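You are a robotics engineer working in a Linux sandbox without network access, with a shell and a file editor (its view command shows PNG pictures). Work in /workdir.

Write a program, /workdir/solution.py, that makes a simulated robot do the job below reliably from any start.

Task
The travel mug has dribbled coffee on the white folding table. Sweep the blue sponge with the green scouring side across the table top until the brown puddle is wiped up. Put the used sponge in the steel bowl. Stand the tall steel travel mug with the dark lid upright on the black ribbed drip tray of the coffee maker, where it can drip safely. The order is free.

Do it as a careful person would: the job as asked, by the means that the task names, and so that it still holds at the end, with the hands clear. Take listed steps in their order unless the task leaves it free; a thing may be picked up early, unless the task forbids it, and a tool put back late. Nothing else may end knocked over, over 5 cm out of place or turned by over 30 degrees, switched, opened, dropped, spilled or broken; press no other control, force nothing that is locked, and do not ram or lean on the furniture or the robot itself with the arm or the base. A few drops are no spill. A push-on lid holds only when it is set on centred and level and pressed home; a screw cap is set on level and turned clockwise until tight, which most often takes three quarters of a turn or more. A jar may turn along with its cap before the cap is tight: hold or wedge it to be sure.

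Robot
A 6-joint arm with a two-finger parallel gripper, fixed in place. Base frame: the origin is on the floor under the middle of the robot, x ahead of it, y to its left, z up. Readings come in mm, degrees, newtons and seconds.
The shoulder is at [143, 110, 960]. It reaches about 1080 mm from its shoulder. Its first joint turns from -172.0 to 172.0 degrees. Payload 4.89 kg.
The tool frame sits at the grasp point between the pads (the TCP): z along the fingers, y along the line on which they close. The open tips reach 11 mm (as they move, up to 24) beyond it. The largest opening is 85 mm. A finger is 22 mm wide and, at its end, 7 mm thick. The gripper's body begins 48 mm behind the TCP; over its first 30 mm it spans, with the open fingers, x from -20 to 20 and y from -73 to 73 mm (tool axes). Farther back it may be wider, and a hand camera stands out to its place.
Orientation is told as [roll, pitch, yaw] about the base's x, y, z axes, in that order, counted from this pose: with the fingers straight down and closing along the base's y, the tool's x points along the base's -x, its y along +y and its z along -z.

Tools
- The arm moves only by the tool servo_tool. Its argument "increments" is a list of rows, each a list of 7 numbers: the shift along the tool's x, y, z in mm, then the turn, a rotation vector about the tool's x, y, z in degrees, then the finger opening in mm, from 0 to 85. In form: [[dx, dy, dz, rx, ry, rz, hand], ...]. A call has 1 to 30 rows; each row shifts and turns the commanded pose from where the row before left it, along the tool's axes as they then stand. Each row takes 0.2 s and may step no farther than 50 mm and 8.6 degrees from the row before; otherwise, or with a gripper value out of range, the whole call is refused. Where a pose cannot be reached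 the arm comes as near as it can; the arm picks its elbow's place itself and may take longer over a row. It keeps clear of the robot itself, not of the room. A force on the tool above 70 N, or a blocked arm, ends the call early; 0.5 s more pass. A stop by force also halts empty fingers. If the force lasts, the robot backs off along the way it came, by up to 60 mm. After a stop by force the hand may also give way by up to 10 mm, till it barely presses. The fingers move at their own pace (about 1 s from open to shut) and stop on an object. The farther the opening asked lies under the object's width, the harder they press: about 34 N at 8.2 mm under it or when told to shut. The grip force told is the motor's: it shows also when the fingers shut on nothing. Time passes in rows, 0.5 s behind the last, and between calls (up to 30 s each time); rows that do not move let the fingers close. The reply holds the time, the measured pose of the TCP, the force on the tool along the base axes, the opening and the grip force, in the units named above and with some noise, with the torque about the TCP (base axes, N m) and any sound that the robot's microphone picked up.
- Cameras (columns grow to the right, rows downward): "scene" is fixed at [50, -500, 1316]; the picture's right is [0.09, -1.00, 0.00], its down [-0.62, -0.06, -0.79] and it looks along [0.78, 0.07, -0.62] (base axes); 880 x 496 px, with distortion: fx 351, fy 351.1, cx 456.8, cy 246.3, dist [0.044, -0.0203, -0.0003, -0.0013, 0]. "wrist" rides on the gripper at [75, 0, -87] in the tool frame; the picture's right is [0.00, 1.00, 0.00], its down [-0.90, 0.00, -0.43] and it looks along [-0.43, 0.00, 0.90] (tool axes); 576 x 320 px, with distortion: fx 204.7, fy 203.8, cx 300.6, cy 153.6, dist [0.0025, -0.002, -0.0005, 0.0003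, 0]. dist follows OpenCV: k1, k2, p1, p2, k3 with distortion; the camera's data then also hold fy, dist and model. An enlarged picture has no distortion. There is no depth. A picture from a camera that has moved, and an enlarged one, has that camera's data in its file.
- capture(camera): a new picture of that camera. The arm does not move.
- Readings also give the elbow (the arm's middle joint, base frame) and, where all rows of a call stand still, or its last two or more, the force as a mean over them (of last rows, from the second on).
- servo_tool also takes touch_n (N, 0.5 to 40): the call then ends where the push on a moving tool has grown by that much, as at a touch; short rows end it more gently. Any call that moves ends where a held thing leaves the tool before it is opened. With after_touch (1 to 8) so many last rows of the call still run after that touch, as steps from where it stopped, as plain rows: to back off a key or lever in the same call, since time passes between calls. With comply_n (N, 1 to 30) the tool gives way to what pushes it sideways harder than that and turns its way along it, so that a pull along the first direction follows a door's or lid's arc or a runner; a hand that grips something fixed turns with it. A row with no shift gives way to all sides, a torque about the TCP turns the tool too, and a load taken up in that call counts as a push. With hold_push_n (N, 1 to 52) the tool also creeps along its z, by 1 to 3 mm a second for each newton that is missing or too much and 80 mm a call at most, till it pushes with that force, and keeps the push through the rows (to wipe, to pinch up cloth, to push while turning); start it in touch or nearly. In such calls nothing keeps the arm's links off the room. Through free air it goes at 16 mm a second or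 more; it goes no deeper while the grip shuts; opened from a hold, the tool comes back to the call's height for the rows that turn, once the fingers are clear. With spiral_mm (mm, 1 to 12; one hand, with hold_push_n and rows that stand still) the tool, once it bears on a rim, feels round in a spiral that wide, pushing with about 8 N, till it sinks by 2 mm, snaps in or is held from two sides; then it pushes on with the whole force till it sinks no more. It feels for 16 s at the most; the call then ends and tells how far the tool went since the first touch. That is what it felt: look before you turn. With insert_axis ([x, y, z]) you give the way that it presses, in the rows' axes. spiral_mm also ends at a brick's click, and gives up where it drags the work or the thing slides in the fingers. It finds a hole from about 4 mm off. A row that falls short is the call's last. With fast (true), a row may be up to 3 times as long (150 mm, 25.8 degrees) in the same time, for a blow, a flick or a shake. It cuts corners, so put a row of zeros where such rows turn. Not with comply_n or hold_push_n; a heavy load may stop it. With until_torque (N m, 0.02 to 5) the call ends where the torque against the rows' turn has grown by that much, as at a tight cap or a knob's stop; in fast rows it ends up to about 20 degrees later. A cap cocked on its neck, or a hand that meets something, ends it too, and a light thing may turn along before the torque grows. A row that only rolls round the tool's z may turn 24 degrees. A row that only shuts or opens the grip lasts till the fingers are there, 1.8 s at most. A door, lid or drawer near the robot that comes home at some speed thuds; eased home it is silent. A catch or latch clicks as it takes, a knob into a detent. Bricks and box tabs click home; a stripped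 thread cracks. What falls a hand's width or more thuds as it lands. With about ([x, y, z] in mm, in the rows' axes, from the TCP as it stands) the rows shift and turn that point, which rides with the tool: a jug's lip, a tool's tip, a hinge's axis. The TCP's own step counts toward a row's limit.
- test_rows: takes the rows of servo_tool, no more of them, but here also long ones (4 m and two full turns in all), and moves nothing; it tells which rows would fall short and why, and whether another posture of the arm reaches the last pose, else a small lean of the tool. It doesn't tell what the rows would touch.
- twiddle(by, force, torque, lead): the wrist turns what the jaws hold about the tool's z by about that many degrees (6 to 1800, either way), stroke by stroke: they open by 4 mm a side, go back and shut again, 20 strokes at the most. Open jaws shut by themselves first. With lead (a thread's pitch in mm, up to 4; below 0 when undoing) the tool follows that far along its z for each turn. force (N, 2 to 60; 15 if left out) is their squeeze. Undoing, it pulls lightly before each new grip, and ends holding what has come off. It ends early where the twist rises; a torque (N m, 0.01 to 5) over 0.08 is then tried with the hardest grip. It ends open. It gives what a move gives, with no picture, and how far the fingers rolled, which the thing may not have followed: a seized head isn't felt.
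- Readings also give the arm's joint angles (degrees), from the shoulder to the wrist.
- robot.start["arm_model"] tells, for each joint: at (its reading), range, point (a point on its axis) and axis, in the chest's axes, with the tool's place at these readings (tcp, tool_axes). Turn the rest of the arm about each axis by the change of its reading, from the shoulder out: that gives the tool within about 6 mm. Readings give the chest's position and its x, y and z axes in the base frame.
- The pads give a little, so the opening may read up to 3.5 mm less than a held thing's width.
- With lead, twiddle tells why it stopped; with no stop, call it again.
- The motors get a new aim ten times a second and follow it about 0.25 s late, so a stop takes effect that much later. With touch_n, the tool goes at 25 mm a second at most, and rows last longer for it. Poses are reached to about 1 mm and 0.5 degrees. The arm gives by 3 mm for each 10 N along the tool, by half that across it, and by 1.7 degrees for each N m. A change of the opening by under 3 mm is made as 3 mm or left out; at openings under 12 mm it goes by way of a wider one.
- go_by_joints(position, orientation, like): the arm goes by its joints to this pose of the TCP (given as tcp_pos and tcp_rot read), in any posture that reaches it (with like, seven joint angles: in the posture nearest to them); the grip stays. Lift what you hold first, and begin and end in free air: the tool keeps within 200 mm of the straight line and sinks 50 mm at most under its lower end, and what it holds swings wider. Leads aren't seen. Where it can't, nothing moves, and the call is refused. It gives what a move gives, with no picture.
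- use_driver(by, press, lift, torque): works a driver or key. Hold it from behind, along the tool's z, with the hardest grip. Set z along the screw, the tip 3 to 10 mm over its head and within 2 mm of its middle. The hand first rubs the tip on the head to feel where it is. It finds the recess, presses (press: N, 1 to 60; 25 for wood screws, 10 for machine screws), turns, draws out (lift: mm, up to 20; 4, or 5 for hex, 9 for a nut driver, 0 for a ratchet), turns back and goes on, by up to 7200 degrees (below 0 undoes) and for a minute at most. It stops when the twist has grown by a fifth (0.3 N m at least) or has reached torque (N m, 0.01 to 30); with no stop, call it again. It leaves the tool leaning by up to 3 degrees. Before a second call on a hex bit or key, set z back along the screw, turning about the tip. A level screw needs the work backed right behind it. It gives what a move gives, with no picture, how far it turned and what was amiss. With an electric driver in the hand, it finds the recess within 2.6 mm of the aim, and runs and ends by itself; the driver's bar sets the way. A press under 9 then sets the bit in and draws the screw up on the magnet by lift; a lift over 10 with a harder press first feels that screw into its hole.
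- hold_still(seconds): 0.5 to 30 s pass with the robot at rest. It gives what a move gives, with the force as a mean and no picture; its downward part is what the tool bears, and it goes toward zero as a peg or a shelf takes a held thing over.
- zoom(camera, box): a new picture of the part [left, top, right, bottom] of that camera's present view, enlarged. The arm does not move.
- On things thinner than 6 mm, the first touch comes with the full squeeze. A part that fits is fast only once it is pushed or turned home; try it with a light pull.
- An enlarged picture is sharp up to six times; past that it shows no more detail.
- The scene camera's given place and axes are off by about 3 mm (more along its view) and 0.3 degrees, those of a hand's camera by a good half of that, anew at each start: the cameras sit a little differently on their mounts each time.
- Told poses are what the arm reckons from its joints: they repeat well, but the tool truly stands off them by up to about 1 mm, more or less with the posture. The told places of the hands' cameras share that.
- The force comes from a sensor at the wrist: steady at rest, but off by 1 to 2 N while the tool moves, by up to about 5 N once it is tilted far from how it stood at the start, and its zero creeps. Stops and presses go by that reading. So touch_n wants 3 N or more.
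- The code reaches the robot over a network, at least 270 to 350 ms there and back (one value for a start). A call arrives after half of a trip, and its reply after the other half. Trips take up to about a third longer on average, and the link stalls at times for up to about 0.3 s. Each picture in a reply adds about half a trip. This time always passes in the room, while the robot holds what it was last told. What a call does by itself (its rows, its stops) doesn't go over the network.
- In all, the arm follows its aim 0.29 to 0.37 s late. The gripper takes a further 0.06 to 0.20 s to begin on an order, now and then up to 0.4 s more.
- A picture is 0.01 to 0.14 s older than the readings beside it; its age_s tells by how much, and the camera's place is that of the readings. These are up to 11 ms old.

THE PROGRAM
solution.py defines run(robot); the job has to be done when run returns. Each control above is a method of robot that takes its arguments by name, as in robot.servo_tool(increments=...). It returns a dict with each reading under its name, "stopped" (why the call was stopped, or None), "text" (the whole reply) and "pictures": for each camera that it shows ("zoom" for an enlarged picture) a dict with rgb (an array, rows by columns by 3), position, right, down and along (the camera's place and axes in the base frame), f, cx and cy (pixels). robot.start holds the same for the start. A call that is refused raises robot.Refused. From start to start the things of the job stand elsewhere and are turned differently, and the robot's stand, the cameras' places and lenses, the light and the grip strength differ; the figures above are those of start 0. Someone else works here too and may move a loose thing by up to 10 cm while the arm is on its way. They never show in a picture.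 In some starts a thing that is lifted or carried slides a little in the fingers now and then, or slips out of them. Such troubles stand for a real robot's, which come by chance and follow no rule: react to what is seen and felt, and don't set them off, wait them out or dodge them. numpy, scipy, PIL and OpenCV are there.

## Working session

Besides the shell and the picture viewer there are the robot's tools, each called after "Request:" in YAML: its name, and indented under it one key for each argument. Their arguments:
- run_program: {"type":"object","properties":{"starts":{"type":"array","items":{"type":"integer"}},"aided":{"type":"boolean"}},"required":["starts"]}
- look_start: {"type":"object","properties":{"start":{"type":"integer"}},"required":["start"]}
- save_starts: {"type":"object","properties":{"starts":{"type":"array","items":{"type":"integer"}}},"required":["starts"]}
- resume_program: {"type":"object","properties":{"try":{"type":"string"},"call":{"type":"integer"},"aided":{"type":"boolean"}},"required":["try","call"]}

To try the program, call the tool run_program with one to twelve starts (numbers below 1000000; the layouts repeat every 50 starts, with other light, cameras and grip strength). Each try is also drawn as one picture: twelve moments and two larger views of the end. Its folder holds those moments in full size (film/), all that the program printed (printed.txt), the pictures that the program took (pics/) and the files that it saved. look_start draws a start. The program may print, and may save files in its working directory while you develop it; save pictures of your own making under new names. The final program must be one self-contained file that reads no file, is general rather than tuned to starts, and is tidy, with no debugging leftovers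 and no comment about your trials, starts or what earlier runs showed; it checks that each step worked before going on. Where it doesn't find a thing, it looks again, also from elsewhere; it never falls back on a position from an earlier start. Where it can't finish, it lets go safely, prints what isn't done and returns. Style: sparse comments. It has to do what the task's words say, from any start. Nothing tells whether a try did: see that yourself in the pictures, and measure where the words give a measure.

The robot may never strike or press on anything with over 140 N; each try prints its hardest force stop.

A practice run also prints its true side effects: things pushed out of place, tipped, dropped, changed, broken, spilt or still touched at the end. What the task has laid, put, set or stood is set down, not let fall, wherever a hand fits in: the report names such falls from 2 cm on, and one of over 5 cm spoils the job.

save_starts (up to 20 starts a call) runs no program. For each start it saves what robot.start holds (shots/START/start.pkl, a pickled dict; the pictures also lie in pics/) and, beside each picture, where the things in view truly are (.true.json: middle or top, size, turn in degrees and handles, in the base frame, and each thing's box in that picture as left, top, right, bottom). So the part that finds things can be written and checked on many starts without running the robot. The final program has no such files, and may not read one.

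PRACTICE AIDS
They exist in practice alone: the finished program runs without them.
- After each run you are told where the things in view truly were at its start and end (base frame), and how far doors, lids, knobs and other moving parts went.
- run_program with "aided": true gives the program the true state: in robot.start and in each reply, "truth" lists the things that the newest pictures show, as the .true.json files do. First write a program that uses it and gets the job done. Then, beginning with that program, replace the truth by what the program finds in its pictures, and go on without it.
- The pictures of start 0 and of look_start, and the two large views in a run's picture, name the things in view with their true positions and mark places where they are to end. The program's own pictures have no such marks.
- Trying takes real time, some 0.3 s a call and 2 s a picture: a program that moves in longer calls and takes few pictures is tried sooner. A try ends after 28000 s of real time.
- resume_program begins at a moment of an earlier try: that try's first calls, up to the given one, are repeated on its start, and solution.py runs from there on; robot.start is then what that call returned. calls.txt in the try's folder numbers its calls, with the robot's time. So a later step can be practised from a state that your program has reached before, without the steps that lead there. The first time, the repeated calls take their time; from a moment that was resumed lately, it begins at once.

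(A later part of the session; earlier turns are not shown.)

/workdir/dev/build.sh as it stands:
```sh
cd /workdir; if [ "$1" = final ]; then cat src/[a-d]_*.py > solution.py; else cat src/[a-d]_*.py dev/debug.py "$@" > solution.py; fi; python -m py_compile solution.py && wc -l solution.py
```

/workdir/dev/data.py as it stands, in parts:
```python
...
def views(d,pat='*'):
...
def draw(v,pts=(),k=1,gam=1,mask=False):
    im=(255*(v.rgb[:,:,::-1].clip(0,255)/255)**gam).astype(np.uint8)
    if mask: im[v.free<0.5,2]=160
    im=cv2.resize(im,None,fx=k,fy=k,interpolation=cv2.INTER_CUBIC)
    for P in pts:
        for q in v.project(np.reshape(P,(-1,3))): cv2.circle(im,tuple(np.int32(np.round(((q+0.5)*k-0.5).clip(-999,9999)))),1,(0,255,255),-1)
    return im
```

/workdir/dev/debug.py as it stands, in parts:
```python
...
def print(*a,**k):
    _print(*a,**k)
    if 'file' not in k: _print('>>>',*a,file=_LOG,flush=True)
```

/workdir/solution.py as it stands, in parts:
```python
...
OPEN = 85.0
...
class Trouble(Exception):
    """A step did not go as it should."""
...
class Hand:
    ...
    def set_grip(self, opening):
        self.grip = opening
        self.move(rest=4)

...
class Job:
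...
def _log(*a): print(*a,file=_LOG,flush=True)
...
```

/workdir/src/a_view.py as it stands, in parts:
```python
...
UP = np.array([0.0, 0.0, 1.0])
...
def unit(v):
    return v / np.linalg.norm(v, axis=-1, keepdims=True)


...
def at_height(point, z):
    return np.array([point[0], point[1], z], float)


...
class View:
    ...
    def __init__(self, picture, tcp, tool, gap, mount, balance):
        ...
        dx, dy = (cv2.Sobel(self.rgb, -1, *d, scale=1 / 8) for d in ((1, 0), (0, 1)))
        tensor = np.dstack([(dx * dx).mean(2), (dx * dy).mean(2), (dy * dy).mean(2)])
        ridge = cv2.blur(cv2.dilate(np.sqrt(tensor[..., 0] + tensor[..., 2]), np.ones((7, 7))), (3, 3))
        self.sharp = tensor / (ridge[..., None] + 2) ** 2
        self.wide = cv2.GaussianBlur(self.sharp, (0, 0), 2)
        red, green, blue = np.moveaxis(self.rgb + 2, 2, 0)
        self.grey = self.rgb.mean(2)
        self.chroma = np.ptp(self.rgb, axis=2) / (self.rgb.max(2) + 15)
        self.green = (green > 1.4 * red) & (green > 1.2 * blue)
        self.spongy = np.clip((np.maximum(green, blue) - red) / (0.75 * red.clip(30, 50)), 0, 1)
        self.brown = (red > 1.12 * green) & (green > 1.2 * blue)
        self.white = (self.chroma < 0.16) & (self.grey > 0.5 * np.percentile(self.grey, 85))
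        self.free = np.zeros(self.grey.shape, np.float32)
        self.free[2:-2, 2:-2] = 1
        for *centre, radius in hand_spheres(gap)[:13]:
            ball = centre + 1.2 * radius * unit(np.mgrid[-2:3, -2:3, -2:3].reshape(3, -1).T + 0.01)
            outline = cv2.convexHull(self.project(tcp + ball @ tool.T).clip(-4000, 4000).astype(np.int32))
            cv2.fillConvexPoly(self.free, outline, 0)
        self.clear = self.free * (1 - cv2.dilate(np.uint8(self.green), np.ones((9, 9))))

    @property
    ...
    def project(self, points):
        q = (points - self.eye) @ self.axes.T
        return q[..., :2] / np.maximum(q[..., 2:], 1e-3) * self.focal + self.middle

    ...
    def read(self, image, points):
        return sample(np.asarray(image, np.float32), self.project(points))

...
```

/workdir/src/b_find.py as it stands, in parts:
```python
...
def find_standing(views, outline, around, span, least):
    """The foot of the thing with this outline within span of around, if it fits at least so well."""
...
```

View /workdir/pics/t1.png

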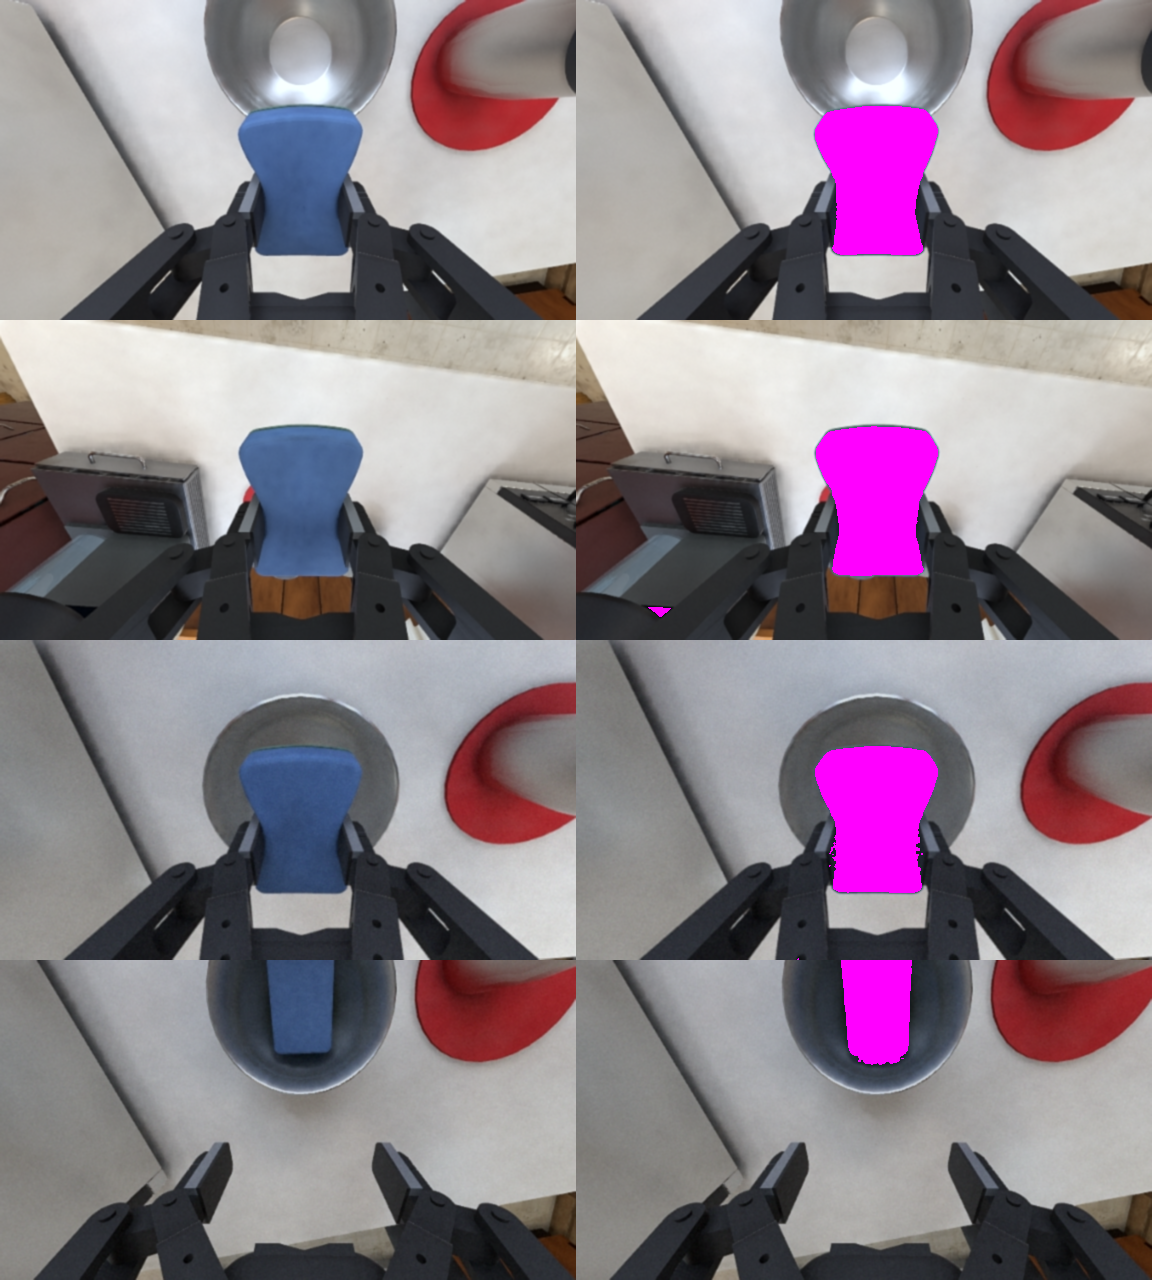

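```bash
cd /workdir; python - <<'E'
p='src/a_view.py'; s=open(p).read()
s=s.replace("""        self.green = (green > 1.4 * red) & (green > 1.2 * blue)
""","")
s=s.replace("""        self.clear = self.free * (1 - cv2.dilate(np.uint8(self.green), np.ones((9, 9))))
""","""        sponge = (green > 1.4 * red) & (green > 1.2 * blue) | (blue > 1.7 * red) & (blue > 1.25 * green)
        self.clear = self.free * (1 - cv2.dilate(np.uint8(sponge), np.ones((9, 9))))
""")
open(p,'w').write(s)
E
grep -n "\.green" src/*.py; for d in runs/0*; do p=$(grep -h "Trouble\|Not done" $d/printed.txt 2>/dev/null | grep -v hook | sort | uniq -c | tr -s ' ' | tr '\n' ';' | cut -c1-260); [ -n "$p" ] && echo "$d $p"; done; ls runs | wc -l
```

```text
runs/010_start22  1 Not done: the mug is not on the drip tray; 1 Trouble: stopped in row 6: the held thing left the tool; the commanded pose is now the measured one; 4 Trouble: the arm fell short of a pose; 1 Trouble: the mug sits askew in the fingers;
runs/013_start60  1 Trouble: the mug has slid in the fingers;
runs/014_start52  1 Not done: the mug is not on the drip tray; 6 Trouble: a pose is out of reach; 1 Trouble: the mug does not keep its place; 1 Trouble: the mug has slid in the fingers;
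runs/014_start57  1 Not done: the mug is not on the drip tray; 7 Trouble: not found: mug; 1 Trouble: stopped in row 5: the held thing left the tool; the commanded pose is now the measured one;
runs/016_start57  1 Trouble: the mug did not come up;
runs/018_start72  5 Trouble: the bowl does not keep its place;
59
```

```bash
cd /workdir; python - <<'E'
import glob,re,numpy as np
for d in sorted(glob.glob('runs/01[6-8]*')):
    t=open(d+'/log.txt').read()
    g=lambda pat:np.array([float(x) for x in re.findall(r'-?\d+\.?\d*',re.search(pat,t).group(1))])
    p=g(r"find_puddle  \('pts', \d+, array\((\[[^]]*\])"); m=g(r"## travel mug (\[[^]]*\])"); b=g(r"## steel bowl (\[[^]]*\])"); s=g(r"## sponge (\[[^]]*\])")
    n=lambda a,b:round(np.linalg.norm((a-b)[:2]))
    print(d[-11:],'pud-mug',n(p,m),'pud-bowl',n(p,b),'sp-mug',n(s,m),'sp-bowl',n(s,b),'bowl-mug',n(b,m), re.findall(r'roomiest (?:sweep) (\S+)',t)[:2])
E
```

```text
016_start51 pud-mug 281 pud-bowl 319 sp-mug 359 sp-bowl 617 bowl-mug 336 ['92.9']
016_start52 pud-mug 278 pud-bowl 188 sp-mug 418 sp-bowl 582 bowl-mug 394 ['34.7']
016_start53 pud-mug 280 pud-bowl 326 sp-mug 329 sp-bowl 468 bowl-mug 189 ['93.9']
016_start57 pud-mug 284 pud-bowl 204 sp-mug 399 sp-bowl 489 bowl-mug 187 ['41.9']
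016_start59 pud-mug 278 pud-bowl 237 sp-mug 329 sp-bowl 404 bowl-mug 370 ['41.4']
016_start61 pud-mug 280 pud-bowl 227 sp-mug 296 sp-bowl 334 bowl-mug 195 ['40.7']
016_start64 pud-mug 281 pud-bowl 188 sp-mug 264 sp-bowl 306 bowl-mug 336 ['33.6']
016_start73 pud-mug 277 pud-bowl 247 sp-mug 315 sp-bowl 388 bowl-mug 427 ['39.9']
016_start75 pud-mug 279 pud-bowl 362 sp-mug 429 sp-bowl 684 bowl-mug 306 ['140.5']
016_start77 pud-mug 283 pud-bowl 346 sp-mug 325 sp-bowl 628 bowl-mug 339 ['124.5']
017_start54 pud-mug 279 pud-bowl 242 sp-mug 224 sp-bowl 411 bowl-mug 339 ['45.3', '35.4']
017_start58 pud-mug 280 pud-bowl 191 sp-mug 429 sp-bowl 609 bowl-mug 332 ['35.7', '35.1']
017_start65 pud-mug 278 pud-bowl 243 sp-mug 194 sp-bowl 342 bowl-mug 322 ['44.2', '35.8']
017_start66 pud-mug 278 pud-bowl 212 sp-mug 291 sp-bowl 437 bowl-mug 308 ['36.1', '36.5']
017_start73 pud-mug 277 pud-bowl 247 sp-mug 315 sp-bowl 388 bowl-mug 427 ['46.3', '37.1']
017_start79 pud-mug 281 pud-bowl 294 sp-mug 277 sp-bowl 459 bowl-mug 245 ['79.0', '82.9']
018_start60 pud-mug 281 pud-bowl 337 sp-mug 392 sp-bowl 634 bowl-mug 282 ['86.9', '125.3']
018_start62 pud-mug 279 pud-bowl 277 sp-mug 335 sp-bowl 553 bowl-mug 248 ['64.0', '66.3']
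018_start63 pud-mug 277 pud-bowl 338 sp-mug 379 sp-bowl 677 bowl-mug 325 ['125.5', '127.5']
018_start68 pud-mug 279 pud-bowl 251 sp-mug 355 sp-bowl 532 bowl-mug 210 ['35.9', '37.9']
018_start72 pud-mug 278 pud-bowl 310 sp-mug 330 sp-bowl 528 bowl-mug 208 ['94.7', '96.9']
018_start77 pud-mug 282 pud-bowl 345 sp-mug 325 sp-bowl 628 bowl-mug 339 ['127.5', '134.2']
```

```bash
cd /workdir; cat > dev/t2.py <<'E'
import sys; sys.path.insert(0,'/workdir/dev')
from data import *
_c=climb; F=[]
def climb(*a):
    r=_c(*a); F.append(round(r[1],2)); return r
ims=[]
for d in sorted(glob.glob('/workdir/runs/01[678]_*')):
    vs=views(d,'*inspect')
    for k,v in list(vs.items())[:1]:
        m=np.array(v.T['travel mug']['centre'])-80*UP; F.clear()
        r=find_standing([v],mug_outline,m,120,0.3)
        print(d[-11:],k,None if r is None else r-m,F[1::2], v.project(m+160*UP), v.project(m+160*UP+100*unit(at_height(v.tcp+68*v.tool[:,0]-m,0))))
        ims.append(draw(v,k=0.5))
ims+=[0*ims[0]]*(-len(ims)%4)
cv2.imwrite('/workdir/pics/t1.png',np.vstack([np.hstack(ims[i:i+4]) for i in range(0,len(ims),4)]))
E
python dev/t2.py
```

```text
016_start51 05_inspect None [] [-1197.2 -5224.9] [  87.4 -692.3]
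016_start52 11_inspect None [] [187.6 297.6] [215.1 242.5]
016_start53 14_inspect None [] [-599.8 -856.5] [ -58.2 -300.9]
016_start57 05_inspect [ 0.7  2.6 -1.1] [] [509.1 264.1] [455.4 213.5]
016_start59 06_inspect None [] [310.1 309.2] [308.2 252.1]
016_start61 05_inspect [-0.   1.7  0.4] [] [502.3 262.6] [448.8 211.7]
016_start64 05_inspect None [] [313.7 312. ] [310.8 255.2]
016_start73 14_inspect None [] [246.9 307. ] [259.6 249.7]
016_start75 05_inspect None [] [430.2 284.3] [396.7 229.8]
016_start77 05_inspect None [] [371.7 301.3] [354.2 245.9]
017_start54 07_inspect None [] [254.5 293.2] [265.7 239.3]
017_start58 06_inspect None [] [197.2 280.4] [222.5 228.1]
017_start65 07_inspect None [] [ -141.2 -1378.4] [ 159.1 -391.4]
017_start66 08_inspect None [] [309.  298.4] [306.8 243.8]
017_start73 06_inspect None [] [308.4 295.6] [306.4 241.2]
017_start79 06_inspect None [] [-338.3 -559.1] [  12.4 -217.2]
018_start60 05_inspect None [] [ -361.5 -1048.9] [  56.5 -342.4]
018_start62 05_inspect None [] [423.4 275.3] [392.8 223.2]
018_start63 05_inspect None [] [421.9 276.4] [391.5 223.9]
018_start68 05_inspect None [] [-285.3 -517.8] [  35.3 -198.4]
018_start72 05_inspect [-0.2  2.   0.1] [] [485.2 248. ] [436.3 199.4]
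018_start77 05_inspect None [] [366.4 287.8] [349.9 234.8]
```

View /workdir/pics/t1.png

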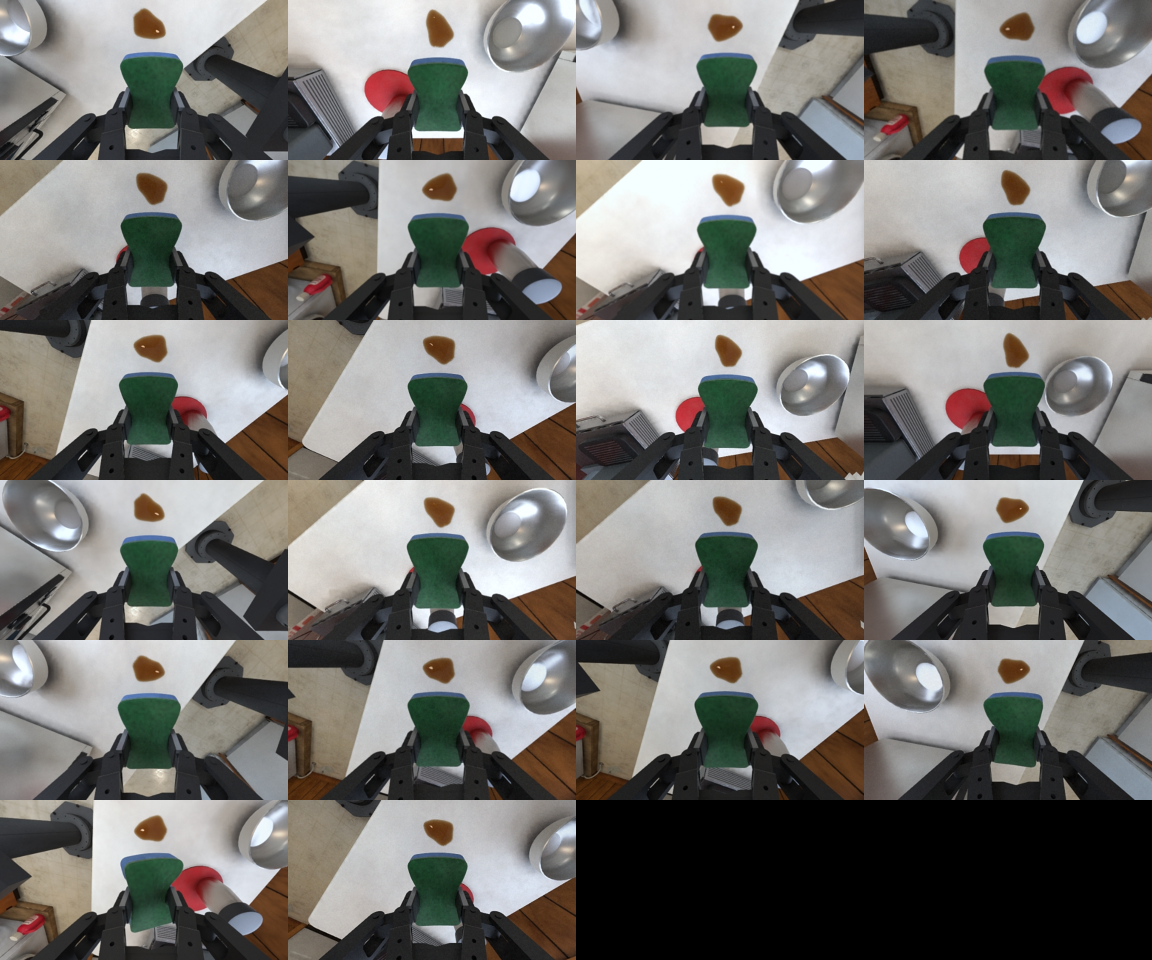

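```bash
cd /workdir; sh dev/build.sh final; python -m pyflakes solution.py 2>&1 | head; awk 'length>120{print FILENAME": "FNR": "length}' solution.py; python - <<'E'
import re,ast
s=open('solution.py').read(); t=ast.parse(s)
names=set()
for n in ast.walk(t):
    if isinstance(n,(ast.FunctionDef,ast.ClassDef)): names.add(n.name)
    if isinstance(n,ast.Name): names.add(n.id)
    if isinstance(n,ast.Attribute) and isinstance(n.ctx,ast.Store): names.add(n.attr)
    if isinstance(n,ast.alias): names.add(n.asname or n.name)
print([n for n in names if len(re.findall(r'\b'+n+r'\b',s))<2])
E
cat > dev/hooks2.py <<'E'

_H={'bowl':0}
def _drop(s):
    g=s.hand.grip; s.hand.set_grip(OPEN); s.hand.set_grip(g); _log('DROPPED'); raise Trouble('hook: dropped')
_bs=Job.bowl_stays
_fs=find_standing
def _bowl_stays(s):
    _H['bowl']+=1
    if _H['bowl']==1:
        if s.bowl[1]>-400: _H['blind']=1
        else: _drop(s)
    return _bs(s)
Job.bowl_stays=_bowl_stays
def find_standing(v,o,*a):
    return None if _H.get('blind') and o is bowl_outline else _fs(v,o,*a)
E
sh dev/build.sh dev/hooks2.py
```

```text
947 solution.py
python3.13: No module named pyflakes
solution.py: 825: 121
['isinstance', 'enumerate', 'tuple', 'reversed', 'Exception', 'bool']
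1023 solution.py
```

Request:
run_program:
  starts: [122,113]
  aided: true

```text
start 122: the program ran to its end; ended at 427 s after 241 calls; force stops 0; side effects: sponge tipped; picture: runs/019_start122/film.png
truly, at the start (base frame, mm): sponge middle [330.0, -595.0, 736.0]; steel bowl middle [839.0, -456.0, 760.0], turned 138.0 degrees; travel mug middle [658.0, -559.0, 806.0], turned 135.0 degrees; coffee maker drip tray top [393.0, -760.0, 820.0], turned -135.0 degrees; microwave time dial middle [898.0, -37.0, 892.0], turned to 0.0 degrees (shut 0.0, open 270.0)
truly, at the end (base frame, mm): sponge middle [841.0, -458.0, 755.0]; steel bowl middle [839.0, -456.0, 760.0], turned 137.0 degrees; travel mug middle [393.0, -760.0, 900.0], turned 128.0 degrees; coffee maker drip tray top [393.0, -760.0, 820.0], turned -135.0 degrees; coffee maker lid middle [391.0, -758.0, 1128.0], turned to -0.0 degrees (shut 0.0, open 80.0); travel mug lid middle [393.0, -760.0, 968.0], turned 128.0 degrees; small cup key middle [497.0, -797.0, 1146.0], slid to -0.0 (shut 0.0, open 2.0); coffee pod middle [394.0, -695.0, 750.0], turned 135.0 degrees; medium cup key middle [464.0, -830.0, 1146.0], slid to -0.0 (shut 0.0, open 2.0); pod coffee maker middle [398.0, -842.0, 971.0], turned -135.0 degrees; silicone trivet middle [615.0, -559.0, 723.0], turned 135.0 degrees; coffee pod middle [344.0, -745.0, 750.0], turned 172.0 degrees; coffee maker power key middle [542.0, -830.0, 1146.0], slid to -0.0 (shut 0.0, open 2.0)
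truly, parts that move: microwave time dial turns from 0 (shut) to 270 (open) degrees: 0 at the start, 0 to 0 on the way, 0 at the end; coffee maker lid turns from 0 (shut) to 80 (open) degrees: -0 at the start, -0 to -0 on the way, -0 at the end; small cup key slides from 0 (shut) to 2 (open) mm: -0 at the start, -0 to -0 on the way, -0 at the end; coffee maker power key slides from 0 (shut) to 2 (open) mm: -0 at the start, -0 to -0 on the way, -0 at the end; pod drawer slides from 0 (shut) to 240 (open) mm: 0 at the start, 0 to 0 on the way, 0 at the end; microwave start key slides from 0 (shut) to 2 (open) mm: -0 at the start, -0 to -0 on the way, -0 at the end; microwave stop key slides from 0 (shut) to 2 (open) mm: -0 at the start, -0 to -0 on the way, -0 at the end; medium cup key slides from 0 (shut) to 2 (open) mm: -0 at the start, -0 to -0 on the way, -0 at the end
Trouble: hook: dropped
Trouble: the mug has slid in the fingers
Trouble: the mug did not come up
Trouble: the mug has slid in the fingers
Trouble: the mug has slid in the fingers
Done.

start 113: the program ran to its end; ended at 382 s after 222 calls; force stops 0; side effects: none; picture: runs/019_start113/film.png
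truly, at the start (base frame, mm): sponge middle [247.0, -575.0, 736.0]; steel bowl middle [873.0, -316.0, 760.0], turned 175.0 degrees; travel mug middle [622.0, -523.0, 806.0], turned 135.0 degrees; coffee maker drip tray top [357.0, -724.0, 820.0], turned -135.0 degrees; coffee maker lid middle [356.0, -723.0, 1128.0], turned to -0.0 degrees (shut 0.0, open 80.0); pod coffee maker middle [363.0, -807.0, 971.0], turned -135.0 degrees; travel mug lid middle [622.0, -523.0, 874.0], turned 135.0 degrees; coffee pod middle [359.0, -660.0, 750.0], turned 135.0 degrees
truly, at the end (base frame, mm): sponge middle [247.0, -575.0, 736.0]; steel bowl middle [873.0, -316.0, 760.0], turned 175.0 degrees; travel mug middle [356.0, -726.0, 900.0], turned 135.0 degrees; coffee maker drip tray top [357.0, -724.0, 820.0], turned -135.0 degrees; coffee maker lid middle [356.0, -723.0, 1128.0], turned to -0.0 degrees (shut 0.0, open 80.0); travel mug lid middle [356.0, -726.0, 968.0], turned 135.0 degrees; small cup key middle [462.0, -762.0, 1146.0], slid to -0.0 (shut 0.0, open 2.0); coffee pod middle [359.0, -660.0, 750.0], turned 135.0 degrees; pod coffee maker middle [363.0, -807.0, 971.0], turned -135.0 degrees; medium cup key middle [429.0, -795.0, 1146.0], slid to -0.0 (shut 0.0, open 2.0); silicone trivet middle [580.0, -523.0, 723.0], turned 135.0 degrees; coffee pod middle [308.0, -710.0, 750.0], turned 172.0 degrees
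truly, parts that move: coffee maker lid turns from 0 (shut) to 80 (open) degrees: -0 at the start, -0 to -0 on the way, -0 at the end; microwave time dial turns from 0 (shut) to 270 (open) degrees: 0 at the start, 0 to 0 on the way, 0 at the end; microwave start key slides from 0 (shut) to 2 (open) mm: -0 at the start, -0 to -0 on the way, -0 at the end; pod drawer slides from 0 (shut) to 240 (open) mm: 0 at the start, 0 to 0 on the way, 0 at the end; microwave stop key slides from 0 (shut) to 2 (open) mm: -0 at the start, -0 to -0 on the way, -0 at the end; small cup key slides from 0 (shut) to 2 (open) mm: -0 at the start, -0 to -0 on the way, -0 at the end; medium cup key slides from 0 (shut) to 2 (open) mm: -0 at the start, -0 to -0 on the way, -0 at the end
Trouble: the sponge is not in the fingers
Trouble: not found: bowl
Trouble: not found: bowl
Trouble: not found: bowl
Not done: the sponge is not in the bowl
```

```bash
cd /workdir; awk '/take_mug\/set_grip/{f=1} f' runs/019_start122/log.txt | grep -v "mug lid\|roomiest\|look " | sed 's/ err \[[^]]*\]//; s/ q \[[^]]*\]//; s/  */ /g; s/array//g' | cut -c1-140 | head -120
```

```text
 move take_mug/set_grip 0 [ 656.8 -558.9 781.1] err F [ 0.2 2. -0.4] gap 81.6 37.8 t 203.8 
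 ## travel mug [ 658. -558. 830.] rel [25.4 -1.4 -1.8] 0
 move take_mug/shift_by 1 [ 656.6 -558.6 804.5] F [ 0.6 1.5 -3.7] gap 81.6 38.1 t 206.0 
 ## travel mug [ 436. -553. 806.] rel [ 1.9 -1.2 6.4] 1
 move stand_mug/travel 1 [ 430.5 -549.2 804.7] F [ 1.5 1.6 -3.5] gap 82.5 38.2 t 209.8 
 find_mug_level 730.2 [] 0.0 s
>>> Trouble: the mug has slid in the fingers
 move persist/recover 0 [ 430.7 -549.2 804.7] err F [ 1.2 1.7 -3.6] gap 82.5 37.6 t 213.1 
 ## travel mug [ 436. -554. 800.] rel [ 0.9 -0.8 7.1] 0
 move put_down/shift_by 1 [ 430.4 -549.5 799.8] F [ 0.8 1.8 -3.4] gap 82.5 37.9 t 214.7 TOUCH 
 move let_go/set_grip 0 [ 430.4 -549.6 799.6] err F [ 0.8 2.1 -1.2] gap 85.3 0.0 t 216.4 
 move let_go/shift_by 1 [ 421.8 -540.9 834.8] F [ 1.4 1.6 -1.3] gap 85.3 0.2 t 218.8 
 move let_go/shift_by 1 [ 351.4 -470.6 844. ] F [ 1.4 1.8 -0.9] gap 85.3 0.0 t 221.3 
 move sight_tray/travel 2 [ 333.2 -597.8 949.8] F [-0.2 2.1 -1. ] gap 85.3 0.0 t 224.4 
 find_tray [([ 394.7, -759.8, 821.7]), -45.05] [0.74, 0.74, 0.66] 0.7 s
 move take_mug/travel 1 [ 323.1 -443.6 949.9] F [-0.1 1.2 -0.5] gap 85.3 0.1 t 229.2 
 find_standing mug_outline [ 436. -554.7 720.1] [0.52, 0.15, 0.09, 0.08] 0.4 s
 move take_mug/travel 1 [ 390.8 -489.1 839.4] F [ 0.2 2.2 -1.3] gap 85.3 0.1 t 233.8 
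 find_standing mug_outline [ 436.4 -554.6 720.6] [0.47, 0.21, 0.15, 0.16] 0.5 s
 move stand_mug/take_mug 2 [ 436.5 -554.4 838.4] F [ 0.3 2.1 -1.4] gap 85.3 0.0 t 240.8 
 find_standing mug_outline [ 435. -554.3 720.8] [0.35, 0.16, 0.14, 0.14] 0.6 s
 ## travel mug [ 435. -554. 802.] rel [ 2.1 0. -0.7] 0
 move stand_mug/take_mug 2 [ 435.3 -554.4 799.8] F [ 0.6 2.3 -3.7] gap 85.5 0.1 t 246.8 TOUCH 
 move take_mug/set_grip 0 [ 435.3 -554.6 800.7] err F [ 0.5 2.1 -1.3] gap 85.3 36.3 t 249.0 
 ## travel mug [ 435. -554. 827.] rel [ 2.1 -0.1 -0.4] 1
 move take_mug/shift_by 1 [ 435. -554.2 824.9] F [ 0.5 1.5 -4.3] gap 85.3 36.7 t 251.1 
>>> Trouble: the mug did not come up
 move persist/recover 0 [ 435. -554.3 824.9] err F [ 0.7 1.8 -4. ] gap 85.3 36.2 t 252.4 
 ## travel mug [ 436. -554. 800.] rel [ 1.1 -1.2 -0.3] 1
 move put_down/shift_by 1 [ 435.1 -554.9 798.9] F [ 0.5 1.8 -1.5] gap 85.3 36.3 t 255.5 TOUCH 
 move let_go/set_grip 0 [ 435. -554.9 798.8] err F [ 0.5 2. -1.2] gap 85.5 0.0 t 257.2 
 ## travel mug [ 431. -550. 800.] rel [-32.9 1.1 9.7] 0
 move let_go/shift_by 1 [ 428.2 -543.9 833.6] F [ 0.6 1.7 -1.2] gap 85.3 0.0 t 259.5 
 move let_go/shift_by 1 [ 370.4 -463.2 842.6] F [ 0.8 2. -0.8] gap 85.3 0.1 t 262.1 
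 move sight_tray/travel 2 [ 331.1 -596.2 950.3] F [ 0.3 2.2 -0.2] gap 85.3 0.0 t 265.2 
 find_tray [([ 395.3, -761.4, 820.9]), -45.23] [0.74, 0.74, 0.66] 0.8 s
 move take_mug/travel 1 [ 348.6 -432.2 949.6] F [ 0.3 1.5 -0.2] gap 85.3 0.1 t 270.3 
 find_standing mug_outline [ 431.3 -550.7 720.2] [0.46, 0.13, 0.05, 0.1] 0.4 s
 move take_mug/travel 1 [ 375.2 -493.8 839.6] F [ 1.1 2.4 -1.3] gap 85.3 0.0 t 274.8 
 find_standing mug_outline [ 430.5 -550.2 721.1] [0.54, 0.17, 0.15, 0.12] 0.5 s
 move stand_mug/take_mug 2 [ 430.2 -550.1 839.8] F [ 0.6 2.5 -1.2] gap 85.3 0.0 t 282.0 
 find_standing mug_outline [ 430.4 -550. 720.6] [0.42, 0.15, 0.19, 0.17] 0.6 s
 move stand_mug/take_mug 2 [ 430.4 -550.4 774.8] F [ 1.1 1.9 -0.4] gap 85.3 0.0 t 289.2 
 move take_mug/set_grip 0 [ 430.3 -550.2 774.8] err F [ 0.3 2.7 -0.4] gap 82.5 37.9 t 291.5 
 ## travel mug [ 431. -550. 824.] rel [25.1 -0.1 -1.5] 0
 move take_mug/shift_by 1 [ 430.5 -549.7 798.9] F [ 1.2 2.3 -3.8] gap 82.5 37.5 t 293.7 
 ## travel mug [ 432. -549. 823.] rel [24.8 -0.5 -2.1] 0
 move stand_mug/travel 1 [ 431.7 -549.4 798.1] F [ 1.2 2.2 -3.3] gap 82.5 38.0 t 295.3 
 find_mug_level 743.6 [] 0.0 s
 ## travel mug [ 379. -609. 846.] rel [-51.2 4.2 -20.2] 20
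 move persist/stand_mug 2 [ 399.4 -623.3 895.3] F [ 0.7 3.5 -2.7] gap 76.4 37.8 t 300.3 
 find_mug_level None [] 0.0 s
>>> Trouble: the mug has slid in the fingers
 move persist/recover 0 [ 399.5 -623.2 895.3] err F [ 0.6 3. -3.1] gap 76.4 38.0 t 303.5 
 ## travel mug [ 411. -535. 846.] rel [-51.2 4.3 -20. ] 20
 move put_down/travel 1 [ 431.4 -549.2 895.2] F [ 1. 2.3 -3. ] gap 76.4 37.7 t 306.0 
 ## travel mug [ 412. -536. 809.] rel [-50.6 4.2 -20.2] 20
 move put_down/shift_by 1 [ 432.4 -550.4 857.6] F [ 1.4 1.8 -0.5] gap 76.4 38.0 t 309.8 TOUCH 
 move let_go/set_grip 0 [ 432.3 -550.3 857.7] err F [1.1 2.5 0.1] gap 85.3 0.1 t 311.9 
 ## travel mug [ 402. -528. 806.] rel [-88.2 6. -17.5] 11
 move let_go/shift_by 1 [ 423.6 -541.9 892.4] F [ 1.2 2.2 -1.5] gap 85.3 0.1 t 314.2 
 ## travel mug [ 382. -510. 800.] rel [-97.2 7.7 56.4] 0
 move let_go/shift_by 1 [ 353.4 -471.1 901.8] F [ 1.3 2.1 -0.8] gap 85.3 0.0 t 316.8 
 move sight_tray/travel 1 [ 331.7 -598.5 950.3] F [ 0. 2.6 -0.4] gap 85.3 0.0 t 319.1 
 find_tray [([ 395.5, -762.4, 820.1]), -44.93] [0.74, 0.74, 0.66] 0.9 s
 move take_mug/travel 1 [ 326.1 -444.9 949.3] F [0.6 0.7 0.1] gap 85.3 0.1 t 324.1 
 find_standing mug_outline [ 381.8 -510. 720.3] [0.46, 0.13, 0.08, 0.1] 0.4 s
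 move take_mug/travel 1 [ 275.6 -404.2 949.5] F [0.7 1.7 0.1] gap 85.3 0.1 t 328.3 
 find_standing mug_outline [ 382.6 -510.8 719.6] [0.49, 0.15, 0.05, 0.03] 0.5 s
 move take_mug/travel 1 [ 326.4 -454.2 838.3] F [ 1. 2.1 -0.9] gap 85.3 0.2 t 332.9 
 find_standing mug_outline [ 381.5 -509.9 720.7] [0.51, 0.15, 0.11, 0.13] 0.6 s
 move stand_mug/take_mug 2 [ 381.5 -510.3 840.1] F [ 0.6 1.8 -0.9] gap 85.3 0.0 t 340.1 
 find_standing mug_outline [ 381.7 -510.3 720.7] [0.41, 0.17, 0.12, 0.12] 0.6 s
 move stand_mug/take_mug 2 [ 381.1 -510. 774.8] F [ 1.1 1.8 -0.7] gap 85.3 0.1 t 347.4 
 move take_mug/set_grip 0 [ 380.9 -509.8 775. ] err F [ 0.4 2.4 -0.6] gap 84.8 37.7 t 349.5 
 ## travel mug [ 382. -509. 823.] rel [24.6 -1.2 -1.9] 0
 move take_mug/shift_by 1 [ 380.9 -509.6 798.3] F [ 1.3 2.2 -3.6] gap 84.8 37.8 t 351.6 
 ## travel mug [ 427. -544. 800.] rel [ 1.9 -1. -5.8] 0
 move stand_mug/travel 1 [ 430.3 -548.7 797.6] F [ 0. 2.7 -0.8] gap 84.4 38.2 t 353.9 
 find_mug_level 715.1 [] 0.0 s
>>> Trouble: the mug has slid in the fingers
 move persist/recover 0 [ 430.3 -548.7 797.6] err F [ 0.4 2.4 -0.8] gap 84.4 38.2 t 357.1 
 move put_down/shift_by 1 [ 430.3 -548.7 797.6] F [ 0.5 2.3 -0.7] gap 84.4 37.7 t 358.3 TOUCH 
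 move let_go/set_grip 0 [ 430.3 -548.7 797.7] err F [ 0.3 2.2 -0.9] gap 85.3 0.1 t 360.1 
 move let_go/shift_by 1 [ 421.6 -540.9 832.4] F [ 1.2 1.8 -1.4] gap 85.3 0.0 t 362.4 
 move let_go/shift_by 1 [ 350.5 -470.5 841.5] F [ 1. 1.8 -0.5] gap 85.3 0.1 t 364.9 
 move sight_tray/travel 2 [ 331.7 -599.4 950.1] F [ 0.4 2. -0.1] gap 85.3 0.0 t 368.1 
 find_tray [([ 395.3, -762.2, 819.9]), -45.15] [0.74, 0.74, 0.66] 0.9 s
 move take_mug/travel 1 [ 324.2 -442.4 949.1] F [ 0.3 1.4 -0.5] gap 85.3 0.0 t 373.1 
 find_standing mug_outline [ 427.4 -545. 719.8] [0.52, 0.12, 0.11, 0.08] 0.4 s
 move take_mug/travel 1 [ 370.7 -488.3 839.3] F [ 0.8 1.5 -0.9] gap 85.3 0.1 t 377.7 
 find_standing mug_outline [ 426.1 -544.2 720.6] [0.54, 0.15, 0.2, 0.13] 0.6 s
 move stand_mug/take_mug 2 [ 426.2 -543.9 839. ] F [ 0.6 1.8 -1.1] gap 85.3 0.1 t 384.9 
 find_standing mug_outline [ 426.5 -544.2 720.7] [0.43, 0.19, 0.13, 0.15] 0.7 s
 move stand_mug/take_mug 2 [ 426.1 -544.1 774.9] F [ 0.7 1.9 -0.7] gap 85.3 0.0 t 392.3 
 move take_mug/set_grip 0 [ 426. -544. 775.] err F [ 0.6 2. -0.1] gap 84.0 37.7 t 394.4 
 ## travel mug [ 427. -543. 823.] rel [24.4 -1.4 -2. ] 0
 move take_mug/shift_by 1 [ 426. -543.7 798.5] F [ 1. 2. -3.9] gap 84.0 38.1 t 396.6 
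 ## travel mug [ 432. -549. 823.] rel [25.2 -1.6 -1.9] 0
 move stand_mug/travel 1 [ 430.7 -549.7 797.7] F [ 0.5 2.1 -3.2] gap 84.0 38.7 t 398.2 
 find_mug_level 742.7 [] 0.0 s
 ## travel mug [ 401. -624. 920.] rel [24.6 -1.3 -1.4] 1
 move persist/stand_mug 2 [ 399.6 -624.4 895.4] F [ 1. 2. -3.3] gap 84.0 38.2 t 403.3 
 find_mug_level 840.4 [] 0.0 s
 ## travel mug [ 393. -760. 921.] rel [25.2 -0.9 -0.9] 1
 move persist/stand_mug 2 [ 391.4 -759.7 895.8] F [ 1.1 2.2 -3. ] gap 84.0 37.8 t 412.1 
 ## travel mug [ 393. -760. 900.] rel [24.5 -0.9 -1. ] 0
 move persist/stand_mug 1 [ 391.6 -759.8 875.5] F [ 0.8 1.8 -0.2] gap 84.0 37.6 t 415.5 TOUCH 
 move let_go/set_grip 0 [ 391.6 -759.8 875.5] err F [0.8 1.5 0. ] gap 85.3 0.1 t 417.3 
 move let_go/shift_by 1 [ 383.5 -750.7 910.1] F [ 0.6 1.7 -1.4] gap 85.3 0.2 t 419.6 
 move let_go/shift_by 1 [ 313.4 -680.4 919. ] F [ 1.6 1.5 -0.7] gap 85.3 0.0 t 422.1 
 find_mug_level 818.87 [] 0.0 s
 move stand_clear/travel 1 [ 372.5 -446.7 1050.5] F [ 0.5 1.6 -0.9] gap 85.3 0.1 t 426.9 
>>> Done.
```

```bash
cd /workdir; grep -n -B12 -A14 "not in the fingers" runs/019_start113/log.txt | sed 's/ err \[[^]]*\]//; s/ q \[[^]]*\]//; s/  */ /g; s/array//g' | cut -c1-140
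```

```text
16- look 3 surveyZ [-0.28, -0.26, 1.1] 85.2
17- find_tray [([ 359.8, -726.2, 819.3]), -45.53] [0.74, 0.74, 0.68] 0.8 s
18- roomiest sponge_grasp 44.3 z [ 0. -0. -100.] x 136
19- move take_sponge/travel 1 [ 246.1 -573.6 823.2] F [ 0.6 0.7 -0.4] gap 85.2 0.1 t 24.9 
20- look 4 take_sponge [0.42, 0.65, -0.35] 85.2
21- find_sponge [([ 246.1, -575.4, 720.3]), 135.81, [90, 60, 32]] [0.93, 0.93, 0.73] 0.2 s
22- roomiest sponge_grasp 42.2 z [ 0. -0. -100.] x 136
23- move take_sponge/travel 1 [ 246.8 -575.7 823.7] F [ 0.5 0.4 -0.2] gap 76.5 0.1 t 28.7 
24- move wipe/take_sponge 1 [ 246.2 -575.5 753. ] F [ 0.7 0. -0.1] gap 76.5 0.1 t 32.9 
25- move take_sponge/set_grip 0 [ 246.2 -576.3 755.1] err F [0.9 0.7 3.8] gap 43.2 7.4 t 35.3 
26- ## sponge [ 247. -575. 799.] rel [-0.5 0.6 24.2] 
27- move wipe/take_sponge 1 [ 246.1 -575.2 823.2] F [ 0.9 -0.2 -0.5] gap 42.3 5.6 t 37.5 
28:>>> Trouble: the sponge is not in the fingers
29- move persist/recover 0 [ 246.1 -575.2 823.1] err F [ 1.2 -0.7 -0.5] gap 42.3 5.7 t 38.9 
30- ## sponge [ 245. -574. 736.] rel [ 1.5 -0.4 87.2] 
31- move let_go/set_grip 0 [ 246.1 -575.2 823.2] err F [ 0.9 -0.2 -0.6] gap 85.2 0.1 t 41.5 
32- move let_go/shift_by 1 [ 246. -576.2 923.1] F [ 0.5 0.3 -1. ] gap 85.2 0.1 t 44.1 
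33- move survey/travel 1 [ 528.9 -151.8 1090.3] F [ 0.2 -0.6 -0.1] gap 85.2 0.1 t 48.4 
34- look 5 survey [-0.01, -0.61, 0.19] 85.2
35- find_sponge None [] 0.0 s
36- move survey/travel 1 [ 432.5 -339.3 1090.4] F [-0.2 0.4 0.1] gap 85.2 0.2 t 53.0 
37- look 6 survey [-0.3, 0.17, -0.1] 85.2
38- find_sponge [([ 244.9, -571.5, 720.3]), 137.71, [90, 60, 32]] [0.91, 0.91, 0.84] 0.4 s
39- roomiest sponge_grasp 45.9 z [ 0. -0. -100.] x 138
40- move take_sponge/travel 1 [ 244.9 -571.3 822.5] F [ 1.1 0.4 -0.2] gap 85.2 0.0 t 59.0 
41- look 7 take_sponge [1.08, 0.27, -0.23] 85.2
42- find_sponge [([ 245.2, -574.2, 720.3]), 136.9, [90, 60, 32]] [0.93, 0.93, 0.73] 0.2 s
```

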